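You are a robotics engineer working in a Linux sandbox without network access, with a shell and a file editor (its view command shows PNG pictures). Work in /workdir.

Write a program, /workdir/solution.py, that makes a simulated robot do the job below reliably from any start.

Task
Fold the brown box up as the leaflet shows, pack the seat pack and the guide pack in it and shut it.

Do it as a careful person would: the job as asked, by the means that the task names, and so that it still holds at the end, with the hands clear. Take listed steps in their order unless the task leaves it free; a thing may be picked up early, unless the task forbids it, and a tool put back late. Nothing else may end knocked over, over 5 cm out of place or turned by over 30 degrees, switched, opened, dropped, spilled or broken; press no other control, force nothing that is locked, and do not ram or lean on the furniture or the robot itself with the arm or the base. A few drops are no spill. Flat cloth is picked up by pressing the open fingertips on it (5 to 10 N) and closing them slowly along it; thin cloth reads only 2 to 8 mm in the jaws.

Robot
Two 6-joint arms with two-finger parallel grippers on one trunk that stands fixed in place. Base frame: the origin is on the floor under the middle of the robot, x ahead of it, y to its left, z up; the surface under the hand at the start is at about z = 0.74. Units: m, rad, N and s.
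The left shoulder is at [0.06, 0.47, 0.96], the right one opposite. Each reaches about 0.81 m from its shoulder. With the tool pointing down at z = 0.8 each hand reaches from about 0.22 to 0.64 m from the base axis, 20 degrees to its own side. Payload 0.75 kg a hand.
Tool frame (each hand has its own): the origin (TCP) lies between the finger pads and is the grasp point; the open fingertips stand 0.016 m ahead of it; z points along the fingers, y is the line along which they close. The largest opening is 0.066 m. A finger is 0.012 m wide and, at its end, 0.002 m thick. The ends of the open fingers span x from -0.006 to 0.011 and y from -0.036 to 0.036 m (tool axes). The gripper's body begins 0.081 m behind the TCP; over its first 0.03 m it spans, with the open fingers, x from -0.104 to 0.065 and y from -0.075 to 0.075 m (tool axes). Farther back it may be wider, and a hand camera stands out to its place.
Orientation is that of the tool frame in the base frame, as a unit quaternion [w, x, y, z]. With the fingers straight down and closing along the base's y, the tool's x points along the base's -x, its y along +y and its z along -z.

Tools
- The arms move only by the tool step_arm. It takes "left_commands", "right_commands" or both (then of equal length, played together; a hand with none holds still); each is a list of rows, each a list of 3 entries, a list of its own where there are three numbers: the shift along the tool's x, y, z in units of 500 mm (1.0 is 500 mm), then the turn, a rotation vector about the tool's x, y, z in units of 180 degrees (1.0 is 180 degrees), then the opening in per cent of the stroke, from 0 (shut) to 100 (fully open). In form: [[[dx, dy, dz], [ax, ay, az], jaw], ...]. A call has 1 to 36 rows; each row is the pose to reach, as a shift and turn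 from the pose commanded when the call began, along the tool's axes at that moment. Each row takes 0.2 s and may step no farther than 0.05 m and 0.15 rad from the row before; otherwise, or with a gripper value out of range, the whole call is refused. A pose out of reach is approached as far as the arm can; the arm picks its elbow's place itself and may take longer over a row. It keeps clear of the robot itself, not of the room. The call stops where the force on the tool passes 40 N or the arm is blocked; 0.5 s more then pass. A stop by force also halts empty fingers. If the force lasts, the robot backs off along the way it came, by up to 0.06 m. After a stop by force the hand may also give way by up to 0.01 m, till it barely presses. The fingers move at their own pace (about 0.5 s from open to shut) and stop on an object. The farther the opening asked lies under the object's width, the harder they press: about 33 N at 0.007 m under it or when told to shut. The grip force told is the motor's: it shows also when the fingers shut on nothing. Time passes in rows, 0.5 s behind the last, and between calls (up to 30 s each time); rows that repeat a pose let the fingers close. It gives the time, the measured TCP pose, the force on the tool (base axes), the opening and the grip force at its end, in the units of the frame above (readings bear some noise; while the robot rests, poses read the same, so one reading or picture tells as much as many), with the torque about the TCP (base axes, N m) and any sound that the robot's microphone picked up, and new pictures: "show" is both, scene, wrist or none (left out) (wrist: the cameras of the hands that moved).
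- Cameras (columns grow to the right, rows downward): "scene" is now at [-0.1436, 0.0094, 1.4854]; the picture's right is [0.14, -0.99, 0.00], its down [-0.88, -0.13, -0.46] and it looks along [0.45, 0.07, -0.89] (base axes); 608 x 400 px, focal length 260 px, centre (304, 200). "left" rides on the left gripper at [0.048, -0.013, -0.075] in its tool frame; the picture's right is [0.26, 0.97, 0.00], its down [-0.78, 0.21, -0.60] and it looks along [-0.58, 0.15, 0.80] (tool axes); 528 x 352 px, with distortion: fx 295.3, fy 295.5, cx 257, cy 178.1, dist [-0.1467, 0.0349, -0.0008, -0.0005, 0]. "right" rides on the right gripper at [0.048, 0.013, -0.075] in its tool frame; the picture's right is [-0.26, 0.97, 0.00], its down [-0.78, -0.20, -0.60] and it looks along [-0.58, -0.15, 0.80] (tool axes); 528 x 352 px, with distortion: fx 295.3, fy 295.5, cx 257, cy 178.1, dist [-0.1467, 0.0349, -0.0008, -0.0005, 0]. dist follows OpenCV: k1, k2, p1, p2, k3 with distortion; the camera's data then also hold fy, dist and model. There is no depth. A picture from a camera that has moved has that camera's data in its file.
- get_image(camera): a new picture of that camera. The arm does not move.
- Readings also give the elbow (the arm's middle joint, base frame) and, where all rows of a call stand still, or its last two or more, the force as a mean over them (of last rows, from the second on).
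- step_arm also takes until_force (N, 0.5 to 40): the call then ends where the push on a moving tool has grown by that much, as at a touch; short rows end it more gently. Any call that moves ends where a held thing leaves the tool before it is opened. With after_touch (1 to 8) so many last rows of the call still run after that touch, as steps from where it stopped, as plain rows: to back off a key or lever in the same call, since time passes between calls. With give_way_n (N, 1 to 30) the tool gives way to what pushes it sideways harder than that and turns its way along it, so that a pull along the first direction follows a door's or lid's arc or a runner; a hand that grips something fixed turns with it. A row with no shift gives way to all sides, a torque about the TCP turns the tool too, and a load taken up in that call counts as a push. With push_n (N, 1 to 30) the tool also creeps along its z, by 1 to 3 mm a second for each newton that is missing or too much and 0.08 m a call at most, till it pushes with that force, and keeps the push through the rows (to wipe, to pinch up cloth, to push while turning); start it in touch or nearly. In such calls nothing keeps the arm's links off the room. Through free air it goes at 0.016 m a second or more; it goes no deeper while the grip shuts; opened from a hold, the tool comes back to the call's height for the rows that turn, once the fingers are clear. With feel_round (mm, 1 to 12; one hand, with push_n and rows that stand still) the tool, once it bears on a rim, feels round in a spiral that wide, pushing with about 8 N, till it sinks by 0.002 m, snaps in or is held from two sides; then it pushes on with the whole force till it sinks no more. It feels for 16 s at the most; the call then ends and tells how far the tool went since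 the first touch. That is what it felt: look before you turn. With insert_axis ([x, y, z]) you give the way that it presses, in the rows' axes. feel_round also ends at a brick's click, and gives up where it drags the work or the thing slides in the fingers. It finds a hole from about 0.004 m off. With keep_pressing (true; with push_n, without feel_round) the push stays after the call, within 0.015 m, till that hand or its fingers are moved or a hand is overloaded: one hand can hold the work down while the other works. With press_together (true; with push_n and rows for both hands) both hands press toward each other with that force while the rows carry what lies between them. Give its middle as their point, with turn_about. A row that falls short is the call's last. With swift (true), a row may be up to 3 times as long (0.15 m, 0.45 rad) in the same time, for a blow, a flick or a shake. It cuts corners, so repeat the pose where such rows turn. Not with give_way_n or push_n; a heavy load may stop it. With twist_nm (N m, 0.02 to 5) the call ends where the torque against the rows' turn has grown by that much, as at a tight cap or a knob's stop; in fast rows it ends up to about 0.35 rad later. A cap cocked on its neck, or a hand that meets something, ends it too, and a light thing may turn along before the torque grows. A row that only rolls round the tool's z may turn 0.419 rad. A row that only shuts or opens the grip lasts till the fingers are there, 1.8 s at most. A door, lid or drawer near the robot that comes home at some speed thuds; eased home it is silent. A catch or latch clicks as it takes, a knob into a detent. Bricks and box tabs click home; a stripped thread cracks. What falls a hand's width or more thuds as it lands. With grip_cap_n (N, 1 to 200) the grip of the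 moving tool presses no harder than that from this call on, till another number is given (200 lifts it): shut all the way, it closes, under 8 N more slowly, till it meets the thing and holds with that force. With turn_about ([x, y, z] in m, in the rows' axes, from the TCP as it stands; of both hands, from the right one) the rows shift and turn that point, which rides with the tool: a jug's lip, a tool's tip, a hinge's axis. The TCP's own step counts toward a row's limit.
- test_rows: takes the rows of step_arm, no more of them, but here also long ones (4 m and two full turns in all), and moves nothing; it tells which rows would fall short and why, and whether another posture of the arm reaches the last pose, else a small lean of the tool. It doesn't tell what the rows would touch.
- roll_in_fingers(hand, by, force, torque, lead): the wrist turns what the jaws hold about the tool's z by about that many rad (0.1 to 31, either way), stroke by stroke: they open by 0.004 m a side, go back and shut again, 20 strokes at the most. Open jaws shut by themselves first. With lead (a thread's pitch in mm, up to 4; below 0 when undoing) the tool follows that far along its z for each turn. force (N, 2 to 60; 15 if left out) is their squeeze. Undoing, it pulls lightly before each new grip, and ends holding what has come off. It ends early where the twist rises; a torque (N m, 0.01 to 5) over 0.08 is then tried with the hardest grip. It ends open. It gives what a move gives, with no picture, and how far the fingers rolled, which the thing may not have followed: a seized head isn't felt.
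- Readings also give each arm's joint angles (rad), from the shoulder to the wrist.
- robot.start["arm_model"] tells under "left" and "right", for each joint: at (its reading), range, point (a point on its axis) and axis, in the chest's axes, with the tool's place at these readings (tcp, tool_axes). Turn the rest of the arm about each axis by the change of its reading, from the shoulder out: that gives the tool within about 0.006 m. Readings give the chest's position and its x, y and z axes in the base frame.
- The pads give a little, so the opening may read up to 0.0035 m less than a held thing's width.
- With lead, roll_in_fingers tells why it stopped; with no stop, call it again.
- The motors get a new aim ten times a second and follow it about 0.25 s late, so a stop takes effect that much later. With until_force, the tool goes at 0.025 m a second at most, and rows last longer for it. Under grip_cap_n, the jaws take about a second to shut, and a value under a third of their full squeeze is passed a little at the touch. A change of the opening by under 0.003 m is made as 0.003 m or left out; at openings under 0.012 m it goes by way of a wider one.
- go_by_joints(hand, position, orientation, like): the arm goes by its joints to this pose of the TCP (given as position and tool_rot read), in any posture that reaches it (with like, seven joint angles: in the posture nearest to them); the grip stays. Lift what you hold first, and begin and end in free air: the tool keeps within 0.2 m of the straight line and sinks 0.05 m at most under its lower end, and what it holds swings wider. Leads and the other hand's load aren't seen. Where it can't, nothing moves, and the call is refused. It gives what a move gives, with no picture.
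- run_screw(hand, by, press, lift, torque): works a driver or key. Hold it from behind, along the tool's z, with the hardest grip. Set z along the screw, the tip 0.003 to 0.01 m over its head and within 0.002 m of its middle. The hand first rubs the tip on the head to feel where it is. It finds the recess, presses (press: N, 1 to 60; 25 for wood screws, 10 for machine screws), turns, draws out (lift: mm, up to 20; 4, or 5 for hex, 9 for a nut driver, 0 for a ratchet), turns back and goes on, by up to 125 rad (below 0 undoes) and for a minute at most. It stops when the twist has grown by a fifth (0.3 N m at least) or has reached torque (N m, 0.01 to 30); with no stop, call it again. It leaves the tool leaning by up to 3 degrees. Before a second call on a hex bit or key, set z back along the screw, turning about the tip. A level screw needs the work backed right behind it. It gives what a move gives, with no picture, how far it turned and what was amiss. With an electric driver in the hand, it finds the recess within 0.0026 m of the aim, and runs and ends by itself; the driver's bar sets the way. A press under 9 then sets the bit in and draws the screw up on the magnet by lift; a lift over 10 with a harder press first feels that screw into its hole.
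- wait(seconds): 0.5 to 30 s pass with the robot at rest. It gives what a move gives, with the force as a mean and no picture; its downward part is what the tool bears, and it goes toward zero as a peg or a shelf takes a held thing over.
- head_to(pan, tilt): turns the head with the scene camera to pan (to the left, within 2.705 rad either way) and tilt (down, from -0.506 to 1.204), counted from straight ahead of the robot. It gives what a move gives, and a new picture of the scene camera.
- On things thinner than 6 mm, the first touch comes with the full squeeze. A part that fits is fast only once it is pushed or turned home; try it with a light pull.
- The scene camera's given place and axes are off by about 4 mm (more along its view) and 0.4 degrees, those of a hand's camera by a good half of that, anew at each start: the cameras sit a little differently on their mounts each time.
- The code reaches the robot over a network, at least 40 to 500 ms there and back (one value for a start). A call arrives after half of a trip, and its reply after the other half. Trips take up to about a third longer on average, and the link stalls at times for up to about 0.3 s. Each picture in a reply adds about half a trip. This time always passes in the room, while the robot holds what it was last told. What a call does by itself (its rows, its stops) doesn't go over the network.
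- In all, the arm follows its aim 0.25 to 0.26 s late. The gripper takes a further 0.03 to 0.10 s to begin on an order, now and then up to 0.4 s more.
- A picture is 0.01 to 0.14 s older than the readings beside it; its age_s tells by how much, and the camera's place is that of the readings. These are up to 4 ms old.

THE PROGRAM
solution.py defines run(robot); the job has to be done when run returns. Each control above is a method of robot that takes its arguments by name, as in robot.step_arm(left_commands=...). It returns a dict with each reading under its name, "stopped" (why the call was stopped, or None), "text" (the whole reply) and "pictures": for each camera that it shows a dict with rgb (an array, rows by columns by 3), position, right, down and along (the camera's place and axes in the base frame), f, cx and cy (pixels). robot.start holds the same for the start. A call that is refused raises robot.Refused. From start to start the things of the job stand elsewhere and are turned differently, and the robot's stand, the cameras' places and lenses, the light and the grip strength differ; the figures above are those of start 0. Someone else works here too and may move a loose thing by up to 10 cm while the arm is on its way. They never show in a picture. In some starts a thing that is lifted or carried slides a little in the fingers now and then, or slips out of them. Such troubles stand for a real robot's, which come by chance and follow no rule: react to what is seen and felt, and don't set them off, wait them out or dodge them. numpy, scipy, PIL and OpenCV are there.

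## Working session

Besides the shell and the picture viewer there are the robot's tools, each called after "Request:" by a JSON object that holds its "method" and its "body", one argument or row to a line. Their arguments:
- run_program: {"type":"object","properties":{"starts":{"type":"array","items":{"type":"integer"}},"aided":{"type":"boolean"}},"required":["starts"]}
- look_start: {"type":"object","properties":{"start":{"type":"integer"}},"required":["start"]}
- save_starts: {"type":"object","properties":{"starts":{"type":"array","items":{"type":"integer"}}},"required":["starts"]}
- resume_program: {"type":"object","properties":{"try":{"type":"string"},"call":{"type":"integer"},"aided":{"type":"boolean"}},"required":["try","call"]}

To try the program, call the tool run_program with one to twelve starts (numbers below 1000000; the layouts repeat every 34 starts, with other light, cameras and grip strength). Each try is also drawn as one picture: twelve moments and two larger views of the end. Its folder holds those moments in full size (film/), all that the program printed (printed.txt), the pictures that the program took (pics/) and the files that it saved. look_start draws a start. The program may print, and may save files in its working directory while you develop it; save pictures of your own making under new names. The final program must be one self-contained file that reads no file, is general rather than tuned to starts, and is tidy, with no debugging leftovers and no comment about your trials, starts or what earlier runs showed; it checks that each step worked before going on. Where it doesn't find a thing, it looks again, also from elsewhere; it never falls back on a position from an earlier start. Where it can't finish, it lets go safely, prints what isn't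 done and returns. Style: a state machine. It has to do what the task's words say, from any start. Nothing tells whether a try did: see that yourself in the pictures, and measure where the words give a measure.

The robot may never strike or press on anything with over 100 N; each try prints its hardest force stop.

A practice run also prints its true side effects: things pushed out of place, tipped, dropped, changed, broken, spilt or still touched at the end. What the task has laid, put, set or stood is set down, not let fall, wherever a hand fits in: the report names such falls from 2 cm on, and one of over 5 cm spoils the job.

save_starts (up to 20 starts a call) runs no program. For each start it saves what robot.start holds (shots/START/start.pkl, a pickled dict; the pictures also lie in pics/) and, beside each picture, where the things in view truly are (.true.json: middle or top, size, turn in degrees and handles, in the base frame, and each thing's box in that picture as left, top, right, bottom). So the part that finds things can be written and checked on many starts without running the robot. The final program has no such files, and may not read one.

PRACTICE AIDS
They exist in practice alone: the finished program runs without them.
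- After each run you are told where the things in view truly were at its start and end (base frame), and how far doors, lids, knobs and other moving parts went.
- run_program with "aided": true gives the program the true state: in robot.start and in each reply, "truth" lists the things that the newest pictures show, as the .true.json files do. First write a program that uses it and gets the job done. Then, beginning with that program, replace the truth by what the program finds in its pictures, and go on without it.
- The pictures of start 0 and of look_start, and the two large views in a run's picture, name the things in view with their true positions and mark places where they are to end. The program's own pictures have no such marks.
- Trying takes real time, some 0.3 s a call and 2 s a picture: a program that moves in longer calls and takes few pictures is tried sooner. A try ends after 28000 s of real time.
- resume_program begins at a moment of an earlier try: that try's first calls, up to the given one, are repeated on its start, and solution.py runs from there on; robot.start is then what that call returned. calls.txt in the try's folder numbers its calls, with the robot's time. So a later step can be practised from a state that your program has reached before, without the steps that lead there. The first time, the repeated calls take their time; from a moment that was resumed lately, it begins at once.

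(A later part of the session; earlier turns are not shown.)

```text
truly, parts that move: brown box right back ear turns from 90 (shut) to 0 (open) degrees: 0 at the start, -22.2 to 146.3 on the way, 89.4 at the end; brown box right side turns from 90 (shut) to 0 (open) degrees: 0 at the start, 0 to 143.9 on the way, 89.6 at the end; brown box back wall turns from 90 (shut) to 0 (open) degrees: -0 at the start, -0.9 to 90.6 on the way, 88.6 at the end; brown box right front ear turns from 90 (shut) to 0 (open) degrees: -0 at the start, -22.2 to 146.5 on the way, 89.5 at the end; brown box right lid wing turns from 90 (shut) to 0 (open) degrees: 0 at the start, -0.7 to 144.9 on the way, 87.5 at the end; brown box lid turns from 90 (shut) to 0 (open) degrees: 0 at the start, -1.9 to 94.2 on the way, 94.2 at the end; brown box left back ear turns from 90 (shut) to 0 (open) degrees: 0 at the start, -20.4 to 146.2 on the way, 89.4 at the end; brown box front wall turns from 90 (shut) to 0 (open) degrees: -0 at the start, -5 to 91.6 on the way, 89.3 at the end

start 112: the program ran to its end; ended at 1196 s after 412 calls; force stops 3, the hardest at 40 N; side effects: none; picture: runs/076_start112/film.png
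truly, at the start (base frame, m): brown box middle [0.471, -0.151, 0.741], turned -163.0 degrees; seat pack middle [0.432, 0.154, 0.752], turned 30.0 degrees; brown box inside top [0.472, -0.152, 0.743], turned -163.0 degrees; guide pack middle [0.589, 0.186, 0.75], turned -53.0 degrees; brown box right front ear middle [0.345, -0.09, 0.741], turned to -0.0 degrees (shut 90.0, open 0.0); brown box right side middle [0.373, -0.181, 0.741], turned to 0.0 degrees (shut 90.0, open 0.0); brown box front wall middle [0.444, -0.061, 0.741], turned to -0.0 degrees (shut 90.0, open 0.0); brown box wall top middle [0.437, -0.038, 0.741], turned to -0.0 degrees (shut 90.0, open 0.0); brown box inner wall middle [0.429, -0.014, 0.741], turned to 0.0 degrees (shut 90.0, open 0.0); brown box right back ear middle [0.4, -0.269, 0.741], turned to 0.0 degrees (shut 90.0, open 0.0); brown box back wall middle [0.499, -0.24, 0.741], turned to -0.0 degrees (shut 90.0, open 0.0); brown box left front ear middle [0.542, -0.029, 0.741], turned to -0.0 degrees (shut 90.0, open 0.0); brown box left side middle [0.57, -0.12, 0.741], turned to 0.0 degrees (shut 90.0, open 0.0); brown box right lid wing middle [0.437, -0.354, 0.741], turned to 0.0 degrees (shut 90.0, open 0.0); brown box lid middle [0.525, -0.324, 0.741], turned to 0.0 degrees (shut 90.0, open 0.0); brown box left back ear middle [0.597, -0.209, 0.741], turned to 0.0 degrees (shut 90.0, open 0.0)
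truly, at the end (base frame, m): brown box inside top [0.37, 0.025, 0.743], turned -179.0 degrees; brown box wall top middle [0.369, 0.095, 0.784], turned to 90.8 degrees (shut 90.0, open 0.0); brown box back wall middle [0.371, -0.045, 0.763], turned to 88.1 degrees (shut 90.0, open 0.0); brown box front wall middle [0.369, 0.099, 0.763], turned to 89.3 degrees (shut 90.0, open 0.0); brown box inner wall middle [0.369, 0.092, 0.763], turned to 88.3 degrees (shut 90.0, open 0.0); brown box lid middle [0.37, 0.02, 0.781], turned to 94.6 degrees (shut 90.0, open 0.0); brown box right side middle [0.288, 0.026, 0.763], turned to 89.6 degrees (shut 90.0, open 0.0); brown box left side middle [0.452, 0.028, 0.763], turned to 89.6 degrees (shut 90.0, open 0.0)
truly, parts that move: brown box right front ear turns from 90 (shut) to 0 (open) degrees: -0 at the start, -12.7 to 146 on the way, 89.5 at the end; brown box right side turns from 90 (shut) to 0 (open) degrees: 0 at the start, 0 to 140.5 on the way, 89.6 at the end; brown box front wall turns from 90 (shut) to 0 (open) degrees: -0 at the start, -3.7 to 90.7 on the way, 89.3 at the end; brown box wall top turns from 90 (shut) to 0 (open) degrees: -0 at the start, -0.1 to 94.9 on the way, 90.8 at the end; brown box inner wall turns from 90 (shut) to 0 (open) degrees: 0 at the start, 0 to 121.5 on the way, 88.3 at the end; brown box right back ear turns from 90 (shut) to 0 (open) degrees: 0 at the start, -12.7 to 145.8 on the way, 89.4 at the end; brown box back wall turns from 90 (shut) to 0 (open) degrees: -0 at the start, -0.9 to 90.6 on the way, 88.1 at the end; brown box left front ear turns from 90 (shut) to 0 (open) degrees: -0 at the start, -21.8 to 145.1 on the way, 89.5 at the end

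start 113: the program ran to its end; ended at 1181 s after 483 calls; force stops 0; side effects: none; picture: runs/076_start113/film.png
truly, at the start (base frame, m): brown box middle [0.424, -0.222, 0.741], turned 166.0 degrees; seat pack middle [0.357, 0.148, 0.752], turned -60.0 degrees; brown box inside top [0.423, -0.223, 0.743], turned 166.0 degrees; guide pack middle [0.535, 0.14, 0.75], turned 176.0 degrees; brown box right side middle [0.323, -0.197, 0.741], turned to 0.0 degrees (shut 90.0, open 0.0); brown box right front ear middle [0.346, -0.105, 0.741], turned to -0.0 degrees (shut 90.0, open 0.0); brown box right back ear middle [0.301, -0.287, 0.741], turned to 0.0 degrees (shut 90.0, open 0.0); brown box front wall middle [0.446, -0.131, 0.741], turned to -0.0 degrees (shut 90.0, open 0.0); brown box wall top middle [0.452, -0.107, 0.741], turned to -0.0 degrees (shut 90.0, open 0.0); brown box inner wall middle [0.458, -0.083, 0.741], turned to 0.0 degrees (shut 90.0, open 0.0); brown box back wall middle [0.401, -0.312, 0.741], turned to -0.0 degrees (shut 90.0, open 0.0); brown box right lid wing middle [0.289, -0.378, 0.741], turned to 0.0 degrees (shut 90.0, open 0.0); brown box left side middle [0.524, -0.246, 0.741], turned to 0.0 degrees (shut 90.0, open 0.0); brown box left front ear middle [0.546, -0.154, 0.741], turned to -0.0 degrees (shut 90.0, open 0.0); brown box lid middle [0.38, -0.398, 0.741], turned to 0.0 degrees (shut 90.0, open 0.0); brown box left back ear middle [0.501, -0.336, 0.741], turned to 0.0 degrees (shut 90.0, open 0.0)
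truly, at the end (base frame, m): brown box inside top [0.374, 0.029, 0.743], turned -179.0 degrees; brown box wall top middle [0.373, 0.099, 0.785], turned to 89.6 degrees (shut 90.0, open 0.0); brown box front wall middle [0.372, 0.102, 0.763], turned to 89.3 degrees (shut 90.0, open 0.0); brown box back wall middle [0.375, -0.042, 0.763], turned to 88.8 degrees (shut 90.0, open 0.0); brown box inner wall middle [0.373, 0.095, 0.763], turned to 89.4 degrees (shut 90.0, open 0.0); brown box lid middle [0.374, 0.025, 0.783], turned to 92.7 degrees (shut 90.0, open 0.0); brown box right lid wing middle [0.296, 0.026, 0.767], turned to 87.5 degrees (shut 90.0, open 0.0); brown box right side middle [0.292, 0.029, 0.763], turned to 89.6 degrees (shut 90.0, open 0.0); brown box left side middle [0.455, 0.032, 0.763], turned to 89.5 degrees (shut 90.0, open 0.0)
truly, parts that move: brown box right side turns from 90 (shut) to 0 (open) degrees: 0 at the start, 0 to 134.8 on the way, 89.6 at the end; brown box right front ear turns from 90 (shut) to 0 (open) degrees: -0 at the start, -1.1 to 146.1 on the way, 89.5 at the end; brown box right back ear turns from 90 (shut) to 0 (open) degrees: 0 at the start, -1.6 to 145.4 on the way, 89.5 at the end; brown box front wall turns from 90 (shut) to 0 (open) degrees: -0 at the start, -5.5 to 91.6 on the way, 89.3 at the end; brown box wall top turns from 90 (shut) to 0 (open) degrees: -0 at the start, -0 to 94 on the way, 89.6 at the end; brown box inner wall turns from 90 (shut) to 0 (open) degrees: 0 at the start, 0 to 124 on the way, 89.4 at the end; brown box back wall turns from 90 (shut) to 0 (open) degrees: -0 at the start, -0.9 to 90.6 on the way, 88.8 at the end; brown box right lid wing turns from 90 (shut) to 0 (open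) degrees: 0 at the start, 0 to 144.8 on the way, 87.5 at the end
```

```bash
cd /workdir && cat > dev/short.sh <<'EOF'
#!/bin/bash
cd /workdir; r=$(ls -d runs/*/ | tail -1 | cut -c6-8); r=${1:-$r}
for d in runs/${r}_*; do echo "${d#*start}: $(grep '^## end' $d/out.txt | cut -d' ' -f3-5) $(grep -E "^[a-z_]+:|Error|Not done" -A1 $d/out.txt | grep -v '^--' | sed -E 's/^## ([0-9]+).*/@\1;/' | cut -c1-110 | head -12 | tr '\n' ' ')"; done; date
EOF
chmod +x dev/short.sh; dev/short.sh
```

```text
102: 405 t 1089 
103: 403 t 1028 
104: 417 t 1138 
105: 388 t 992 
106: 379 t 1156 
107: 417 t 1044 
108: 411 t 1031 
109: 463 t 1139 clear_table: stopped in row 11 (left hand): the held thing left the tool; the commanded pose is now the measur @67; 
110: 410 t 1036 
111: 400 t 1070 
112: 412 t 1194 
113: 483 t 1180 fold_ears: the right fingertips are not on the card @164; crease_front: the left hand cannot reach [0.3  0.03 0.78] @238; crease_front: the left hand cannot reach [0.3  0.03 0.78] @251; crease_front: the left hand cannot reach [0.3  0.03 0.78] @264; roll_front: the left hand reads a width of 16.7 mm @308; 
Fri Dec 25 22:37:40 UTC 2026
```

```bash
cd /workdir; ls; ls src; wc -l src/*; ls runs | tail -30
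```

```text
__pycache__
dev
pics
runs
shots
solution.py
src
start0
a_base.py
b_arm.py
c_sight.py
d_rig.py
e_bench.py
f_job.py
  211 src/a_base.py
  177 src/b_arm.py
  376 src/c_sight.py
  178 src/d_rig.py
  279 src/e_bench.py
  498 src/f_job.py
 1719 total
070_start54
070_start55
070_start56
070_start57
071_start55
072_start55
073_start7
074_start24
074_start25
074_start26
074_start27
074_start28
074_start29
074_start30
074_start31
074_start32
074_start33
075_start27
076_start102
076_start103
076_start104
076_start105
076_start106
076_start107
076_start108
076_start109
076_start110
076_start111
076_start112
076_start113
```

```bash
cd /workdir; cat src/f_job.py
```

```text
# ---------------------------------------------------------------- the folds

# Views of the blank: the hand's roll, the azimuth and size of its tilt, the camera's distance.
VIEWS = [(0, 56, -10, .27), (56, 56, -15, .26), (110, 56, 0, .24), (60, 140, 15, .22),
         (20, -20, 10, .22), (150, 56, 10, .22), (90, 56, 5, .2)]
# Curling the inner wall over: lean, gap, height and lead of the jaws, force inward and down.
CURL = [(58, 64, 31, 0, 4, 0), (58, 52, 25, 0, 4, 2), (47, 46, 21, 0, 5, 3), (35, 42, 18, 0, 6, 4),
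        (29, 37, 15, 1, 6, 4), (22, 27, 13, 2, 6, 4), (14, 20, 13, 3, 5, 4), (3, 13, 13, 3, 3, 3), (0, 9, 13, 2, 2, 2)]
# Tries at a flat side: how far the hand dips toward the side's edge, and its squeeze.
PINCHES = [(2.3, 10.5), (3.3, 12), (2.3, 13), (1.3, 12)]
RETRIES = 5                                                # of any one state
BEND = 112                                                 # of the inner wall, before it is rolled
ROLL = 'front', 'top', 'inner'
LATCHED = dict(zip(ROLL, (90, 88, 92)))
SPRUNG = [dict(zip(ROLL, angles)) for angles in ((20, 3, 58), (45, 5, 58), (52, 40, 70))]
AFTER_LATCH = 'seat_front', 'crease_back', 'fold_lid', 'pack'
PACKING = .37, .03, 0                                      # where the box is packed and shut
ON_CARD = 1, 4                                             # widths that the jaws read on one thickness
STEPS = {'look': 'finding the things', 'raise_sides': 'raising the sides', 'fold_ears': 'folding the ears in',
         'latch_front': 'latching the front wall', 'crease_back': 'raising the back wall',
         'fold_lid': "folding the lid's wings and flap", 'pack': 'packing the packs', 'shut': 'shutting the lid'}


class Pinch:
    """Raising a side with one hand: one fingertip holds the floor down at a depth inside the
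    crease, while the other pushes on the side's edge and the hand tips over. It is worked out
    in the plane across the crease."""

    HEIGHT = 43

    def __init__(self, box, end, dip):
        self.out, self.axis = box.R @ X * end, box.R @ Y * -end
        self.origin, self.R = box.at(end * 81.5, -20), box.R @ leaning(90, 0)
        self.angle = box['side' + END[end]]
        self.tip = -dip if self.angle < 10 else -1
        self.depth = min(63 - self.edge(self.angle)[0], self.HEIGHT - 2)
        self.wide = min(68, self.edge(self.angle)[0] + self.depth + 7)

    def edge(self, angle):
        return self.HEIGHT * polar(angle) + 1.5 * polar(angle - 90)

    def inner(self, tip):
        return np.array([-self.depth, 1 + 2 * sind(max(tip, 0))])

    def contact(self, angle, tip):
        """How far up the outer finger the side's edge lies."""
        return (self.edge(angle) - self.inner(tip)) @ polar(tip + 90)

    def gap(self, angle, tip):
        if angle - tip < 85:
            return (self.edge(angle) - self.inner(tip)) @ polar(tip) - .079 * max(self.contact(angle, tip), 0)
        return (1.5 - polar(angle - 90) @ self.inner(tip)) / (polar(angle - 90) @ polar(tip))

    def row(self, tip, gap, down=0., push=0., lead=0., up=0.):
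        out, height = self.inner(tip) + gap / 2 * polar(tip)
        moment = np.cross(self.out * gap / 2e3 * cosd(tip), Z * down)
        return (self.origin + (self.out * out + Z * (height + up)) * 1e-3, spin(self.axis, tip) @ self.R,
                opening(gap - lead), np.r_[-Z * down - self.out * push, moment])

    def course(self, goal):
        """Tips of the hand and angles of the side: first with the edge sticking to the outer
        finger, then with it sliding up that finger."""
        course, angle = [(self.tip, self.angle)], self.angle
        for tip in steps(self.tip, 36, 2.15):
            angles = np.arange(angle, tip + 90, .25)
            angle = min(angles, key=lambda a: abs(self.contact(a, tip) - self.contact(*course[0][::-1])))
            course.append((tip, angle))
            if angle >= goal:
                return course, []
        return course, [(tip, a) for a in steps(angle, goal, 5)] if angle - tip > 36 else []


class Job(Bench):
    """The state machine. Each state checks its own work and gives the name of the next."""

    def look(self):
        """Find whatever is not known."""
        for hand in self.hands:
            self.park(hand)
        for thing in [self.box] + self.packs:
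            if thing not in self.sight.known:
                self.find(thing)
        return self.pending

    def calibrate(self):
        """Learn the joints' offsets and the cameras' mounts from several views of the flat blank."""
        for hand in self.hands:
            for roll, azimuth, tilt, distance in VIEWS:
                R = spin(np.r_[polar(-hand.side * azimuth - 90), 0], tilt) @ leaning(-hand.side * roll, 0)
                camera, along = R @ [.045, -hand.side * .013, -.092], R @ unit([-.5, hand.side * .13, .86])
                p = self.box.at(0, -30) - along * distance - camera
                while hand.reach_of(p, R) > .53:
                    p = p + unit((hand.chain.shoulder - p) * [1, 1, 0]) * .015
                hand.path().to(np.maximum(p, [.29, -1, 0]), R, step=.03).play(free=True)
                self.see(self.box, hand, shift=0, turn=0)
            self.park(hand)
        return 'clear_table'

    def clear_table(self):
        """Move packs that lie where the box is to be folded."""
        for item in self.packs:
            self.see(item, shift=.005, turn=3)
        for item in sorted(self.packs, key=self.elbow_room, reverse=True):
            if item['y'] < .21 or self.elbow_room(item) < 25:
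                self.set_aside(item, .03)
        self.park(self.left)
        return 'turn_blank'

    def turn_blank(self):
        """Bring the blank's front wall round to the left, where the table leaves most room for that."""
        box = self.box
        if abs(wrap(box['yaw'], 180)) > 70:
            room = self.sight.clearance(self.rig.look(SCENE), box)
            usable = (PLAN[..., 0] > .36) & (PLAN[..., 0] < .48) & (PLAN[..., 1] > -.52) & (PLAN[..., 1] < -.15)
            spot = PLAN[usable][np.argmax(np.minimum(room, .26)[usable] + .02 * PLAN[usable][:, 1])]
            for yaw in np.linspace(wrap(box['yaw'], 180), 0, 4):
                self.slide((*(spot + spin(Z, yaw) @ Y * -CENTROID * 1e-3)[:2], yaw), 2)
        return 'raise_sides'

    def raise_sides(self):
        """A raised side is seen nearly edge on, so its angle is then taken from how card springs back."""
        box = self.box
        for end, sign in END.items():
            for dip, squeeze in PINCHES * 3:
                if box['side' + sign] > 76:
                    break
                self.slide((.4, -.11, 0), 1.5)
                self.pinch(end, dip, squeeze)
            else:
                raise Trouble('a side does not stay up')
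            rest = {'side' + sign: 85, 'front ear' + sign: -4, 'back ear' + sign: -4}
            box.state.update(rest)
            self.sight.loosen(box, creases=dict(zip(rest, (1, 3, 3))))
        return 'fold_ears'

    def pinch(self, end, dip, squeeze):
        """One stroke at a side. The last bends it far over and holds it, for card springs back."""
        hand, box, name = self.right, self.box, 'side' + END[end]

        def plan():
            pinch = Pinch(box, end, dip)
            return pinch.row(pinch.tip, pinch.wide)[:2]
        last, down = box[name] > 45, 17
        most, cap = (4, 8) if box[name] > 5 else (7, squeeze)
        jaw, back = opening(Pinch(box, end, dip).wide), .03 + .043 * sind(box[name])
        path, p = self.approach(hand, box, plan, jaw, back, grip_cap_n=cap)
        pinch = Pinch(box, end, dip)
        path.to(p + Z * .01, jaw=opening(pinch.wide), step=.008).to(p, step=.005)
        path.through(pinch.row(pinch.tip, pinch.wide, down * k) for k in (.3, .6, 1, 1)).play()
        pinch.origin[2] += hand.pose()[0][2] - p[2]
        down += np.clip(19 - hand.load[2], 0, 7)
        box.shapes = [{name: angle} for angle in np.arange(max(box[name], 0), 100, 20)]

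        def row(tip, angle, share=1.):
            push = min(most, max(4, most - (tip - 10) / 2.5)) * np.clip((45 - angle + tip) / 20, 0, 1)
            lead = np.clip((60 - angle + tip) / 3, 1, 16)
            return pinch.row(tip, pinch.gap(angle, tip), down, push * share, lead * share)
        sticking, sliding = pinch.course(141 if last else 115)
        hand.path().add(*pinch.row(pinch.tip, pinch.wide - 3, down)).through(
            row(*sticking[0], share) for share in (0, .3, .8, 1, 1, 1)).play()
        for part, force in ((sticking[:8], cap), (sticking[8:], 8), (sliding, 13)):
            if part:
                hand.path().through(row(*point) for point in part).play(grip_cap_n=force)
        if last:
            self.rig.wait(30)
        tip = sticking[-1][0]
        path = hand.path().through(pinch.row(tip, gap, down * .6) for gap in steps(hand.width + 2, 68, 4))
        path.through(pinch.row(tip, 68, down * k) for k in (.6, .3))
        path.through(pinch.row(tip, 68, up=up) for up in (3, 12, 30, 50))
        path.by(Z * .03).to(R=pinch.R).play()
        ears = {edge + ' ear' + END[end]: 5 for edge in ('front', 'back')}
        self.see(box, hand, shift=.02, turn=4, creases=ears)

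    def crease(self, name, spot, grip, top, jaw, back, others):
        """Grip a panel by its faces, bend it far over, hold it there and bring it to where it will stay.
        The jaws' width tells that the panel has followed."""
        hand, box, rest = self.right, self.box, .59 * top

        def pose(angles):
            bent = box.but(angles)
            return bent.at(*spot, on=name), bent.frame(name)[0] @ grip
        self.grip(hand, box, lambda: pose({}), ON_CARD, jaw, back)
        box.shapes = [{name: angle} for angle in np.linspace(box[name], rest, 4)]
        hand.path().through(pose({name: angle, **others(angle)}) for angle in steps(box[name], top, 6.5)).stay(1).play()
        self.check_grip(hand, ON_CARD)
        self.rig.wait(10)
        bent = {name: top, **others(top)}
        end = box.but({name: rest})
        hand.path().through(pose({key: bent[key] + (end[key] - bent[key]) * k for key in bent})
                            for k in steps(0, 1, 7 / (top - rest))).play()
        self.check_grip(hand, ON_CARD)
        self.release(hand, 32, max(back, .05))
        box.state[name], box.shapes = rest, [{}]

    def fold_ears(self):
        """The left hand holds the blank down while the right one bends the four ears in."""
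        box = self.box
        self.slide((.39, -.19, 0))
        self.watch(self.right)
        self.press(self.left, self.on_floor(0, 151, 90, -37), 12)
        for edge, toward in (('front', 1), ('back', -1)):
            for end in (1, -1):
                name, side = edge + ' ear' + END[end], 'side' + END[end]
                if box[name] < 75:
                    self.crease(name, (end * 108.5, toward * 100), axes(-end * X, end * toward * Y), 146, 70, .035,
                                lambda angle: {side: min(84, box[side])})
                    self.sight.loosen(box, creases={name: 3, side: 3})
        self.lift(self.left)
        self.watch(self.left)
        return 'crease_front'

    def tip_over(self, hand, toward, angle, lean, seconds):
        """Tip the box by its side toward the front or the back, so that the table bends what lies there."""
        box, grip = self.box, spin(Z, toward * lean) @ axes(X, toward * Y)
        self.grip(hand, box, lambda: (box.at(-99, toward * 46, on='side-'), box.frame('side-')[0] @ grip), ON_CARD)
        box.shapes = [{'front' if toward > 0 else 'back': angle * share} for share in (0, .2, .4)]
        (p, R), pivot = hand.aim(), box.at(0, toward * 71.6)

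        def row(tip):
            turn = spin(box.R @ X, -toward * tip)
            return pivot + turn @ (p - pivot) + Z * min(.004, tip * 3e-4), turn @ R
        hand.path().through(row(tip) for tip in steps(0, angle, 5)).play(laden=True)
        self.rig.wait(seconds)
        hand.path().through(row(tip) for tip in steps(angle, 0, 5)).play(laden=True)
        self.release(hand)

    def crease_front(self):
        """Lift the front wall off the table, so that a finger gets under its edge."""
        box = self.box
        self.slide((.385, -.04, 0))
        self.watch(self.right)
        if box['front'] < 9:
            self.tip_over(self.left, 1, 62, 0, 4)
            self.survey(creases={'top': 1.5, 'inner': 1.5})
        if box['front'] < 7:
            raise Trouble('the front wall lies flat')
        return 'crease_inner'

    def crease_inner(self):
        """Bend the inner wall alone, with the front wall down on the table. Else the wall's top takes
        most of the bend, and the tabs jam on the floor before they reach their slots."""
        hand, box = self.left, self.box

        def pose(front, inner):
            bent = box.but(dict(front=front, top=0, inner=inner))
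            return bent.at(-25, 148, on='inner'), bent.frame('inner')[0] @ axes(-Y, -X)
        if box['top'] + box['inner'] < 45:
            front = box['front'] / 3
            inner = max(48 - front, box['inner'] + 2 * front)
            self.grip(hand, box, lambda: pose(front, inner), ON_CARD, jaw=55)
            box.shapes = [dict(front=20, top=3, inner=angle) for angle in (0, 20, 40, 60)]
            path = hand.path()
            for k in steps(0, 1, .07):
                path.add(*pose(front * max(1 - 4 * k, 0), inner + (BEND - inner) * k), force=-Z * min(20 * k, 5))
            path.stay(1).play()
            self.check_grip(hand, ON_CARD)
            self.rig.wait(2)
            hand.path().through(pose(*k) for k in steps([0, BEND], [18, 60], 6)).play()
            self.release(hand)
            self.survey(creases={'front': 5})
        if box['top'] + box['inner'] < 45:
            raise Trouble('the inner wall has sprung back')
        return 'roll_front'

    def roll_front(self):
        """The outer finger pushes the front wall up, and the inner one curls the inner wall over and down."""
        hand, box = self.left, self.box
        self.press(self.right, self.on_floor(-20, -12, -90, -25), 16)

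        def row(tip, lean, gap, lead, force):
            roll = np.interp(lean, [0, 30], [30, 0])
            v, w = tip - polar(-lean) * gap / 2 + polar(90 - lean) * 5.5 * sind(roll)
            return (box.at(-30, 71.6 + v, w), box.R @ spin(X, -lean) @ leaning(0, roll), opening(gap - lead),
                    box.R @ np.r_[0, force])

        def upright(angle, out=0):
            edge = 50 * polar(angle) + 1.5 * polar(angle - 90)
            tip = edge - np.interp(angle, [30, 70], [11, 19]) * polar(max(angle, 50))
            return row(np.maximum(tip + [out, 0], [0, 4]), np.interp(angle, [55, 90], [40, 58]), 64, 0,
                       polar(angle + 90) * np.interp(angle, [first + 5, 90], [0, 4]))

        def curl(lean, gap, height, lead, inward, down):
            return row([1.5, height], lean, gap, lead, [-inward, -down])
        first = min(box['front'], 66) - 5
        path, _ = self.approach(hand, box, lambda: upright(first, 8)[:2], 100, .06, grip_cap_n=200)
        box.shapes = SPRUNG + [LATCHED]
        path.to(*upright(first, 8)[:3], step=.01).through(upright(first, out) for out in (4, 0))
        path.through(upright(angle) for angle in steps(first, 90, 4)).play()
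        for part in (CURL[:4], CURL[3:]):
            path = hand.path().through(curl(*k) for pair in zip(part, part[1:]) for k in np.linspace(*pair, 6)[1:])
            path.stay(1).play()
            if hand.pose()[0][2] - path.p[2] > .013:
                raise Trouble('the fingers do not get down the front wall')
        self.check_grip(hand, (7, 15))
        box.state.update(front=90, top=56, inner=118)
        return 'latch_front'

    def latch_front(self):
        """One hand keeps the double wall together and draws it down, while the other presses
        on its top till the tabs click."""
        holder, presser, box = self.left, self.right, self.box
        holder.path().to(*holder.pose(), 0, -Z * 5).stay(3).play(grip_cap_n=7)
        self.lift(presser, .02)
        R = box.R @ spin(Y, 6) @ spin(X, 25) @ leaning(-65, 0)
        presser.path().to(box.at(55, -15, 70), R, 0).to(box.at(55, 60, 70)).play(grip_cap_n=10)
        box.shapes = [{}]
        try:
            self.see(box, presser, shift=.004, turn=2, creases={'front': 1, 'top': 6, 'inner': 8})
        finally:
            box.shapes = SPRUNG[1:] + [LATCHED]
        p, push, clicks = box.at(55, 66.5, 47.5), box.R @ [0, .25, -1], self.rig.clicks
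        lead = presser.track([(p + Z * .005, R)] * 6, chunk=2) * [1, 1, 0]
        presser.path().to(p + lead).stay(1).play()
        presser.path().to(force=push * 12).stay(3).to(force=push * 18).stay(3).play()
        for force in range(24, 32):
            if self.rig.clicks == clicks:
                presser.path().to(force=push * force).stay(1).play()
                holder.path().to(*holder.pose(), force=-Z * (force - 10)).stay(4).play(grip_cap_n=5)
        self.rig.wait(5)
        presser.path().to(force=push * 10).play()
        holder.path().to(*holder.pose()).play()
        self.release(holder, 50)
        presser.path().to(*presser.pose()).by(Z * .02, step=.007).to(box.at(55, -40, 100)).play()
        self.survey()
        if box['front'] < 80 or not self.rig.clicks:
            raise Trouble('the front wall has not latched')
        box.state.update(LATCHED)
        self.sight.loosen(box, creases=dict.fromkeys(ROLL, 1))
        return 'seat_front'

    def seat_front(self):
        """Press the wall's top flat, which takes the tabs to the bottom of their slots."""
        hand, box = self.left, self.box
        for u in (10, -10):
            self.press(hand, lambda: (box.at(u, 67, 45.5), box.R @ leaning(-90, -8)), 32)
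            self.rig.wait(15)
            self.lift(hand, .04)
        self.watch(hand)
        return 'crease_back'

    def crease_back(self):
        """Raise the back wall, and the lid with it."""
        box = self.box
        if box['back'] < 25:
            self.slide((.385, -.055, 2), 1.5)
            self.tip_over(self.right, -1, 78, 26, 15)
            self.survey(creases={'lid': 4})
        if box['back'] < 20:
            raise Trouble('the back wall lies flat')
        return 'fold_lid'

    def fold_lid(self):
        """The lid's wings and flap, with the box turned so that the right hand gets round each.
        The flap is bent less: by springing back against the front wall it keeps the lid shut."""
        box = self.box
        self.clamp(self.left, -30, 30)
        for end, yaw, raised in ((1, -10, 60), (-1, 20, 45)):
            name = 'wing' + END[end]
            if box[name] < 80:
                self.steer(self.left, (.385, -.09, yaw))
                self.crease(name, (end * 103, -219), spin(Z, end * 24) @ axes(Y, -X), 146, 45, .095,
                            lambda angle: {'back': np.interp(angle, [0, 40], [box['back'], raised])})
                self.check_crease(name, 76)
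        if box['flap'] < 68:
            self.steer(self.left, (.385, -.11, 0))
            self.crease('flap', (0, -267), axes(Y, -X), 134, 45, .05,
                        lambda angle: {'back': np.interp(angle, [0, 144], [box['back'], 14])})
            box.state['back'] = 28
            self.check_crease('flap', 68)
        self.steer(self.left, PACKING)
        self.release(self.left, 50)
        return 'pack'

    def check_crease(self, name, least):
        self.watch(self.right)
        self.see(self.box, *self.hands, creases={name: 8, 'back': 7, 'lid': 3})
        if self.box[name] < least:
            raise Trouble('the %s has sprung back' % name)

    def pack(self):
        """A pack that has slipped is taken up again wherever it lies, even in the box."""
        box = self.box
        for item, u in zip(self.packs, (-31, 31)):
            def goal():
                return item.placed(*box.at(u, -4)[:2], box['yaw'] + 90).but(item.resting(TABLE + CARD))
            if item not in self.stowed or not self.packed(item, u):
                self.watch(self.left)
                self.see(box, self.left, shift=.004, turn=2)
                self.see(item, shift=.005, turn=3)
                if item.R[2, 2] < cosd(15):
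                    self.set_aside(item, .06)
                self.carry(item, goal, .059)
                self.stowed.add(item)
                self.watch(self.left)
                self.sight.fit(item, [self.rig.look(camera) for camera in (SCENE, LEFT)])
            if not self.packed(item, u):
                raise Trouble('the %s does not lie in its place' % item.name)
        return 'shut'

    def packed(self, item, u):
        """Whether a pack lies in its half of the box, clear of where the wings and the flap go."""
        across, along, _ = (self.box.local(item.corners()) * [np.sign(u), 1, 1]).T
        return -3 < across.min() and across.max() < 70 and -65 < along.min() and along.max() < 50

    def on_lid(self, wall, angle, radius=115):
        """The pose of fingertips that push on the lid."""
        bent = self.box.but({'back': wall, 'lid': angle})
        R = bent.R @ leaning(90, 90 - np.interp(wall + angle, [20, 60, 90, 180], [22, 15, 15, 55]))
        return bent.at(0, -114.5 - radius, -1.5 - 5.5 * abs(bent.frame('lid')[0][:, 2] @ R[:, 0]), 'lid'), R

    def shut(self):
        """Press the lid home and keep it there until its creases have given."""
        hand, box = self.right, self.box
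        if box['back'] + box['lid'] < 160:
            self.tuck()
        else:
            self.approach(hand, box, lambda: self.on_lid(90, 78), 100)[0].to(*self.on_lid(90, 78)).play()
        box.shapes = [dict(back=wall, lid=angle) for wall, angle in ((87, 94), (86, 88), (85, 74), (52, 55))]
        hand.path().through(self.on_lid(90, angle) for angle in steps(78, 93, 1.5)).to(force=-Z * 4).stay(2).play()
        if self.left.pose()[0][2] < TABLE + .05:
            self.left.path().by(box.R @ Y * .02, step=.005).back(.05).play()
        self.rig.wait(30)
        self.rig.wait(30)
        hand.path().to(*hand.pose()).by(Z * .012, step=.002).by(Z * .06, step=.01).play()
        self.rig.wait(5)
        self.survey(creases={'flap': 5})
        if box['back'] + box['lid'] < 175.5:
            raise Trouble('the lid is not shut')
        return 'done'

    def tuck(self):
        """The right hand swings the lid over; the left holds the box and then pushes the flap in."""
        front, back, box = self.left, self.right, self.box
        self.press(front, lambda: (box.at(0, 63.5, 51), box.R @ leaning(90, -45)), 12)
        height = max(box.local(front.pose()[0])[2] + 3.5, 53)
        wall, angle = box['back'], np.clip(box['lid'], 0, 60)
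        path, p = self.approach(back, box, lambda: self.on_lid(wall - 5, angle, 125), 100)
        box.shapes = [dict(back=wall, lid=angle), dict(back=52, lid=max(angle, 25)), dict(back=52, lid=max(angle, 45))]
        path.to(p)
        path.through(self.on_lid(k, angle, np.interp(k, [wall, wall + 30], [125, 115])) for k in steps(wall, 90, 4.5))
        path.through(self.on_lid(90, k) for k in steps(angle, 62, 3)).play()
        if norm(back.pose()[0] - path.p) > .012:
            back.path().through(self.on_lid(90, k) for k in steps(50, angle, 6)).play()
            raise Trouble('the wings do not go in')
        front.path().to(*front.pose()).to(box.at(0, 82, height), step=.005).play()
        lead = back.track([self.on_lid(90, k) for k in (64, 66, 68, 70, 71, 72)], chunk=2)
        front.track([(box.at(0, v, height), front.aim()[1]) for v in (76, 71, 66, 62, 60, 60)], chunk=2)
        back.track([self.on_lid(90, k) for k in (73.5, 75, 76.5, 78)], lead, chunk=4)
        if back.pose()[0][2] - self.on_lid(90, 78)[0][2] > .005:
            raise Trouble('the flap does not go in')
        front.path().to(box.at(0, 82, height), step=.008).to(box.at(0, 82, 30)).to(box.at(0, 78, 30)).play()

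    def recover(self):
        """Let go and take stock. The failed state then starts afresh from what is seen."""
        self.let_go()
        if self.pending != 'calibrate':
            with contextlib.suppress(Trouble):
                self.survey(shift=.02, turn=5)
        else:
            self.sight.known.discard(self.box)
        if self.pending in ('clear_table', 'pack'):
            for item in self.packs:
                self.upset(item)
        if self.pending in ('roll_front', 'latch_front') or self.pending in AFTER_LATCH and self.box['front'] < 70:
            self.pending = 'crease_front'
        return 'look'

    def let_go(self):
        """Open both hands and draw them clear."""
        for hand in self.hands:
            if hand.pose()[0][2] < .92:
                with contextlib.suppress(Trouble):
                    self.release(hand, max(hand.jaw, 50))
                with contextlib.suppress(Trouble):
                    self.lift(hand, max(.92 - hand.pose()[0][2], .02))

    def run(self, state='look'):
        self.pending, failures, done = 'calibrate', collections.Counter(), set()
        while state != 'done':
            if state not in ('look', 'recover'):
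                self.pending = state
            try:
                last, state = state, getattr(self, state)()
                done.add(last)
            except (Trouble, ValueError, cv2.error) as trouble:
                print('%s: %s' % (state, trouble))
                failures[state] += 1
                if failures[state] > RETRIES:
                    self.let_go()
                    print('Not done: %s.' % ', '.join(text for name, text in STEPS.items() if name not in done))
                    return
                state = 'recover'


def run(robot):
    Job(robot).run()
```

```bash
cd /workdir; cp /tmp/solution_074.py solution.py; cat src/e_bench.py
```

```text
# ---------------------------------------------------------------- skills

class Bench:
    """The robot at its table: finding things, going to them, gripping them and moving the box about."""

    def __init__(self, robot):
        self.rig = Rig(robot)
        self.left, self.right = self.hands = self.rig.hands[LEFT], self.rig.hands[RIGHT]
        self.box = Thing('brown box', blank_panels(), (1, 0))
        self.packs = [pack('seat pack', 78, 42, 24, (-1, -2)), pack('guide pack', 60, 46, 20, (2, 3))]
        self.sight, self.stowed = Sight(self.rig.hands, [self.box] + self.packs), set()

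    # Looking

    def see(self, thing, *hands, shift=.002, turn=1., creases=(), yaws=(0,)):
        """Fit a thing, near where it was, to new pictures from the head and these hands."""
        views = [self.rig.look(camera) for camera in [SCENE] + [hand.name for hand in hands]]
        self.sight.loosen(thing, shift, turn, creases)
        guesses = [{**shape, 'yaw': thing['yaw'] + yaw} for yaw in yaws for shape in thing.shapes]
        if shift > .01:
            guesses = self.sight.search(thing, views[:1], guesses)[:5]
        if not self.sight.fit(thing, views, guesses, SUPPORT if thing is self.box or self.in_box(thing) else .7):
            self.sight.known.discard(thing)
            raise Trouble('the %s is not where it was' % thing.name)
        self.sight.known.add(thing)

    def find(self, thing):
        """Search the whole table for a thing, from the head and, failing that, from elsewhere.
        It takes two cameras to tell a thing's shapes apart."""
        for camera, pan in ((SCENE, None), (SCENE, .25), (SCENE, -.25), (LEFT, 0), (RIGHT, None)):
            if pan is not None:
                self.rig.call('head_to', pan=pan, tilt=1.1)
                self.sight.remount(SCENE)
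            cameras = [camera, SCENE if camera == LEFT else LEFT][:len(thing.shapes)]
            for hand in self.hands:
                if hand.name in cameras:
                    self.watch(hand)
            if self.sight.locate(thing, [self.rig.look(name) for name in cameras]):
                return
        raise Trouble('the %s is not to be seen' % thing.name)

    def survey(self, shift=.005, turn=3., **options):
        """Take both hands off the box and measure it with all three cameras."""
        for hand in self.hands:
            self.watch(hand)
        self.see(self.box, *self.hands, shift=shift, turn=turn, **options)

    # Going about

    def headroom(self, hand):
        """The height at which a hand passes over all that stands up on its side of the box."""
        corners = np.vstack([self.box.but(shape).corners() for shape in self.box.shapes])
        if hand is self.left:
            corners = corners[self.box.local(corners)[:, 1] > -75]
        return max(corners[:, 2].max(), TABLE + .02) + .045

    def travel(self, hand, p, R, jaw=100, **options):
        hand.travel(p, R, jaw, self.headroom(hand), **options)

    def park(self, hand):
        """Out of the head's view."""
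        hand.jump(np.array([.3, hand.side * .42, 1.]), leaning(-hand.side * 30, 0))

    def watch(self, hand):
        """Clear of the box, with the hand's camera on it."""
        y = hand.side * np.clip(hand.side * self.box['y'] + .32, .15, .45)
        p = np.array([.34, y, .94])
        if norm(hand.aim()[0] - p) > .02:
            self.travel(hand, p, leaning(-hand.side * 75, 0))

    def approach(self, hand, thing, plan, jaw, back=.04, **options):
        """Go to just short of a planned pose and look again. Gives the pose as it is planned now."""
        p, R = plan()
        self.travel(hand, p - R[:, 2] * back, R, jaw, **options)
        self.see(thing, hand)
        p, R = plan()
        return hand.path().to(p - R[:, 2] * back * .75, R), p

    def press(self, hand, plan, force):
        """Press both open fingertips down. On flat card that tells how high they truly are."""
        path, p = self.approach(hand, self.box, plan, 100)
        path.to(p + Z * .012).to(p, step=.005).to(force=-Z * force).stay(1).play()
        miss = hand.pose()[0][2] - p[2]
        if abs(miss) > .008:
            raise Trouble('the %s fingertips are not on the card' % hand.name)
        if p[2] < TABLE + .01:
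            self.sight.touch(hand, miss)
            hand.goal = hand.q

    def lift(self, hand, height=.07):
        hand.path().to(*hand.pose()).by(Z * .01, step=.005).by(Z * (height - .01)).play()

    def grip(self, hand, thing, plan, width, jaw=45, back=.04, cap=25):
        path, p = self.approach(hand, thing, plan, jaw, back, grip_cap_n=cap)
        path.to(p, step=.01).stay(7, jaw=0).play()
        self.check_grip(hand, width)

    def check_grip(self, hand, width):
        if not width[0] < hand.width < width[1]:
            raise Trouble('the %s hand reads a width of %.1f mm' % (hand.name, hand.width))

    def release(self, hand, jaw=35, back=.05):
        hand.path().to().stay(3, jaw).back(back, step=.012).play()

    # Moving the box

    def on_floor(self, u, v, azimuth, tilt):
        """A plan for fingertips on the card, in the box's own axes."""
        return lambda: (self.box.at(u, v, 1 + 5.7 * abs(sind(tilt))), self.box.R @ leaning(azimuth, tilt))

    def lies_at(self, place, tolerance=1.):
        box = self.box
        miss = box['x'] - place[0], box['y'] - place[1], wrap(box['yaw'] - place[2], 180)
        return (np.abs(miss) < np.array([.01, .02, 5]) * tolerance).all()

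    def slide(self, place, tolerance=1.):
        """Drag the box to a place (x, y, yaw) with the right hand's fingertips."""
        box, hand = self.box, self.right
        for _ in range(4):
            if self.lies_at(place, tolerance):
                return
            goal, v = box.placed(*place), -10 if box['side+'] > 45 else CENTROID
            plans = [self.on_floor(0, v, azimuth, tilt) for tilt in (10, 0, 20, 30) for azimuth in (90, 0, 180, 270)]
            plan = max(plans, key=lambda plan: min(hand.margin([plan(), box.carried(plan(), goal)]), .25))
            self.press(hand, plan, 15)
            for _ in range(3):
                self.drag(hand, goal)
                if self.lies_at(place, .7 * tolerance) or hand.margin([box.carried(hand.pose(), goal)]) < .15:
                    break
            self.lift(hand)
            self.see(box, hand, shift=.004, turn=2)
        if not self.lies_at(place, 2 * tolerance):
            raise Trouble('the box does not slide to its place')

    def drag(self, hand, goal):
        """Card follows a turn of the fingertips only while it slides, so they go to and fro as they turn."""
        box, (p0, R0), down = self.box, hand.pose(), hand.force[:3]
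        shift, turn = box.carried((p0, R0), goal)[0] - p0, wrap(goal['yaw'] - box['yaw'], 180)
        strokes = int(max(abs(turn) / 18 - norm(shift) / .15 + .8, 0))
        path, across = hand.path(), unit(R0[:, 0] * [1, 1, 0])
        across *= -np.sign((spin(Z, turn / 2) @ across) @ [.5, 1, 0])
        for k in steps(0, 1, 1 / (norm(shift) / .01 + 14 * strokes + 2)):
            p = p0 + shift * k + spin(Z, turn * k) @ across * .035 * (1 - cosd(360 * strokes * k))
            heading = (p - path.p) / (norm(p - path.p) + .001)
            path.add(p, spin(Z, turn * k) @ R0, force=down + .35 * norm(down) * heading)
        path.stay(1).play()
        hand.path().to(*hand.pose(), force=down).stay(1).play()
        box.follow((p0, R0), hand.pose())
        self.see(box, shift=.02, turn=3 + abs(turn) / 2, yaws=-turn * steps(-.1, 1, 6 / max(abs(turn), 6)))

    def clamp(self, hand, u, tilt):
        """Grip the double front wall from above."""
        def plan():
            return self.box.at(u, 68.2, 22 + 5.5 * abs(sind(tilt))), self.box.R @ leaning(0, tilt)
        self.grip(hand, self.box, plan, (6.5, 11), jaw=50, cap=200)

    def steer(self, hand, place):
        """Take the clamped box to a place and hold it down there."""
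        box, start = self.box, hand.pose()
        path = hand.path().to(*box.carried(hand.aim(), box.placed(*place)), step=.012, turn=.06)
        path.to(force=-Z * 6).stay(1).play()
        box.follow(start, hand.pose())
        self.check_grip(hand, (6.5, 11))

    # Moving the packs

    def other_pack(self, item):
        return self.packs[item is self.packs[0]]

    def in_box(self, item):
        return np.abs(self.box.local(item.middle)[:2]).max() < 70

    def elbow_room(self, item):
        """How far (mm) the faces by which a pack is gripped are from the other pack and the box's outside."""
        others = [self.other_pack(item)] + ([] if self.in_box(item) else [self.box])
        faces = np.array([item.at(0, side * item.size[1] * 500) for side in (1, -1)])
        return min(norm(np.maximum(np.abs(place) - other.size * 500, 0)[:2])
                   for other in others for place in other.local(faces))

    def free_spot(self, item):
        """The pack as it would lie near by, clear of the box and of the other pack."""
        other = self.other_pack(item)
        spots = [item.placed(x, y, 90).but(item.resting()) for y in (.25, .28) for x in np.arange(.33, .5, .02)]
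        return max(spots, key=lambda spot: 10 * min(norm(spot.middle - other.middle), .1)
                   - norm(spot.middle - item.middle))

    def set_aside(self, item, height):
        spot = self.free_spot(item)
        self.carry(item, lambda: spot, height)
        self.see(item, self.left)

    @staticmethod
    def on_pack(item, azimuth, tilt, roll):
        """The pose of fingertips that grip a pack across its width."""
        return item.at(0, 0, 7 - item.size[2] * 500), item.R @ leaning(azimuth, tilt) @ spin(X, roll)

    def best_grip(self, item, place):
        """How to take a pack and how to hold it at its new place, if there is a way."""
        hand, ways = self.left, []
        for azimuth, tilt, roll, flip in itertools.product((0, 180), range(-36, 55, 9), (0, 9, -9), (0, 180)):
            grips = (azimuth, tilt, roll), (azimuth + flip, tilt, 0)
            take, put = self.on_pack(item, *grips[0]), self.on_pack(place, *grips[1])
            lean, slant = np.degrees(np.arcsin(take[1][2, :2]))
            if -55 < lean < 40 and abs(slant) < 25:
                poses = take, put, (take[0] + Z * .06, take[1])
                room = min(.3, *(hand.margin([pose]) for pose in poses))
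                twist = hand.solve(*take)[0][5] - hand.solve(*put)[0][5]
                cost = abs(lean) / 600 + abs(tilt) / 2000 + abs(roll) / 100 + abs(twist) / 100
                ways.append((room > .02, room - cost, grips))
        possible, _, grips = max(ways, default=(False, 0, None))
        return grips if possible and (item in self.stowed or self.elbow_room(item) > 15) else None

    def draw(self, item):
        """Drag a pack by its top toward free room. One that lies on its side falls flat."""
        hand, box = self.left, self.box
        shift = ((box if self.in_box(item) else self.free_spot(item)).middle - item.middle) * [1, 1, 0]
        if item.R[2, 2] < .5:
            shift = item.R[:, 2] * np.sign(item.R[:, 2] @ shift) * [1, 1, 0]
        shift *= min(.06 / norm(shift), 1)
        away = item.middle - hand.chain.shoulder

        def pose(tilt):
            top = item.middle + Z * (np.min(item.size / 2 / np.maximum(np.abs(item.R[2]), 1e-3)) + .0057 * sind(tilt))
            return top, leaning(np.degrees(np.arctan2(away[1], away[0])), tilt)
        tilt = max((0, 45, 60), key=lambda tilt: min(hand.margin([pose(tilt)]), .1) - tilt / 1e3)
        path, p = self.approach(hand, item, lambda: pose(tilt), 15)
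        path.to(p, step=.008).to(force=-Z * 9).stay(1)
        path.by(shift, force=3 * unit(shift) - Z * 9, step=.008).stay(1).play()
        self.lift(hand)
        self.upset(item)
        self.survey(shift=.02, turn=5)
        self.find(item)

    def upset(self, item):
        """The pack may now lie anywhere: flat, leaning, on end, on its side or on top of a wall."""
        item.shapes = [item.resting(TABLE, pitch) for pitch in (0, 30, -30, 55, -55, 90)]
        item.shapes += [item.resting(TABLE, roll=90), item.resting(TABLE + .046)]
        self.sight.known.discard(item)

    def carry(self, item, goal, height):
        """Pick a pack up, lift it by this height and set it down where goal() has it."""
        hand, width = self.left, item.size[1] * 1e3
        widths = width - 5, width + 3
        for _ in range(3):
            if not self.best_grip(item, goal()):
                self.draw(item)
        if not self.best_grip(item, goal()):
            raise Trouble('the %s cannot be gripped' % item.name)
        take, put = self.best_grip(item, goal())
        self.grip(hand, item, lambda: self.on_pack(item, *take), widths, jaw=opening(width + 18), back=.06, cap=15)
        self.upset(item)
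        self.stowed.discard(item)
        origin = self.on_pack(item, *take)
        level = max(origin[0][2], self.on_pack(goal(), *put)[0][2]) + height
        try:
            self.hover(hand, *self.on_pack(goal(), *put), level)
            self.check_grip(hand, widths)
            self.see(self.box, hand)
            self.set_down(hand, *self.on_pack(goal(), *put), widths)
        except Trouble:
            if widths[0] < hand.width < widths[1]:
                self.hover(hand, *origin, level)
                self.set_down(hand, *origin, widths)
            raise
        self.sight.lay(item, goal().state)

    def hover(self, hand, p, R, level):
        """Carry a pack straight up, and at that level to over a pose."""
        path = hand.path()
        path.to(np.r_[path.p[:2], level], step=.008)
        path.swing(np.r_[(path.p + p)[:2] / 2, level], R, 0).to(np.r_[p[:2], level]).play(laden=True)

    def set_down(self, hand, p, R, widths):
        path = hand.path()
        path.to(np.r_[p[:2], path.p[2]], R).to(p, step=.006).to(force=-Z * 3).stay(2).play(laden=True)
        self.check_grip(hand, widths)
        hand.path().to().stay(3, opening(widths[1] + 6)).by(Z * .075, step=.012).play()
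```

```bash
cd /workdir; ls runs/076_start113 | head -30; grep -n "^##" runs/076_start113/out.txt; cat runs/076_start113/printed.txt | head -40
```

```text
calls.txt
film
film.png
fits.pkl
log.pkl
marks.pkl
out.txt
pics
printed.txt
solution.py
states.pkl
1:## 0 look t 0 real 0 box[424 -222 -14]  
5:## 5 calibrate t 4 real 7  
34:## 49 clear_table t 57 real 81  
53:## 74 turn_blank t 98 real 132  
54:## 74 raise_sides t 98 real 132  
123:## 160 fold_ears t 308 real 381  
128:## 164 recover t 314 real 387  
134:## 171 look t 325 real 396  
135:## 173 fold_ears t 329 real 398  
174:## 223 crease_front t 498 real 669  
189:## 238 recover t 525 real 709  
194:## 244 look t 533 real 722  
195:## 246 crease_front t 537 real 725  
202:## 251 recover t 548 real 739  
207:## 257 look t 556 real 751  
208:## 259 crease_front t 559 real 754  
215:## 264 recover t 570 real 769  
220:## 270 look t 578 real 781  
221:## 272 crease_front t 582 real 784  
231:## 285 crease_inner t 609 real 822  
240:## 297 roll_front t 636 real 853  
250:## 308 recover t 671 real 899  
258:## 317 look t 694 real 924  
259:## 319 crease_front t 698 real 927  
261:## 320 crease_inner t 700 real 929  
262:## 320 roll_front t 700 real 929  
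271:## 330 latch_front t 730 real 970  
290:## 352 seat_front t 775 real 1037  
300:## 365 crease_back t 828 real 1108  
309:## 377 fold_lid t 867 real 1161  
342:## 422 pack t 1002 real 1391  
366:## 453 shut t 1052 real 1451  
388:## end 483 t 1180 real 1582   [0.5 0.1 0.1 -1.5 -0.3 1.4] [1.5 -0.2 0.3 -4.0 -0.9 -4.6]
```

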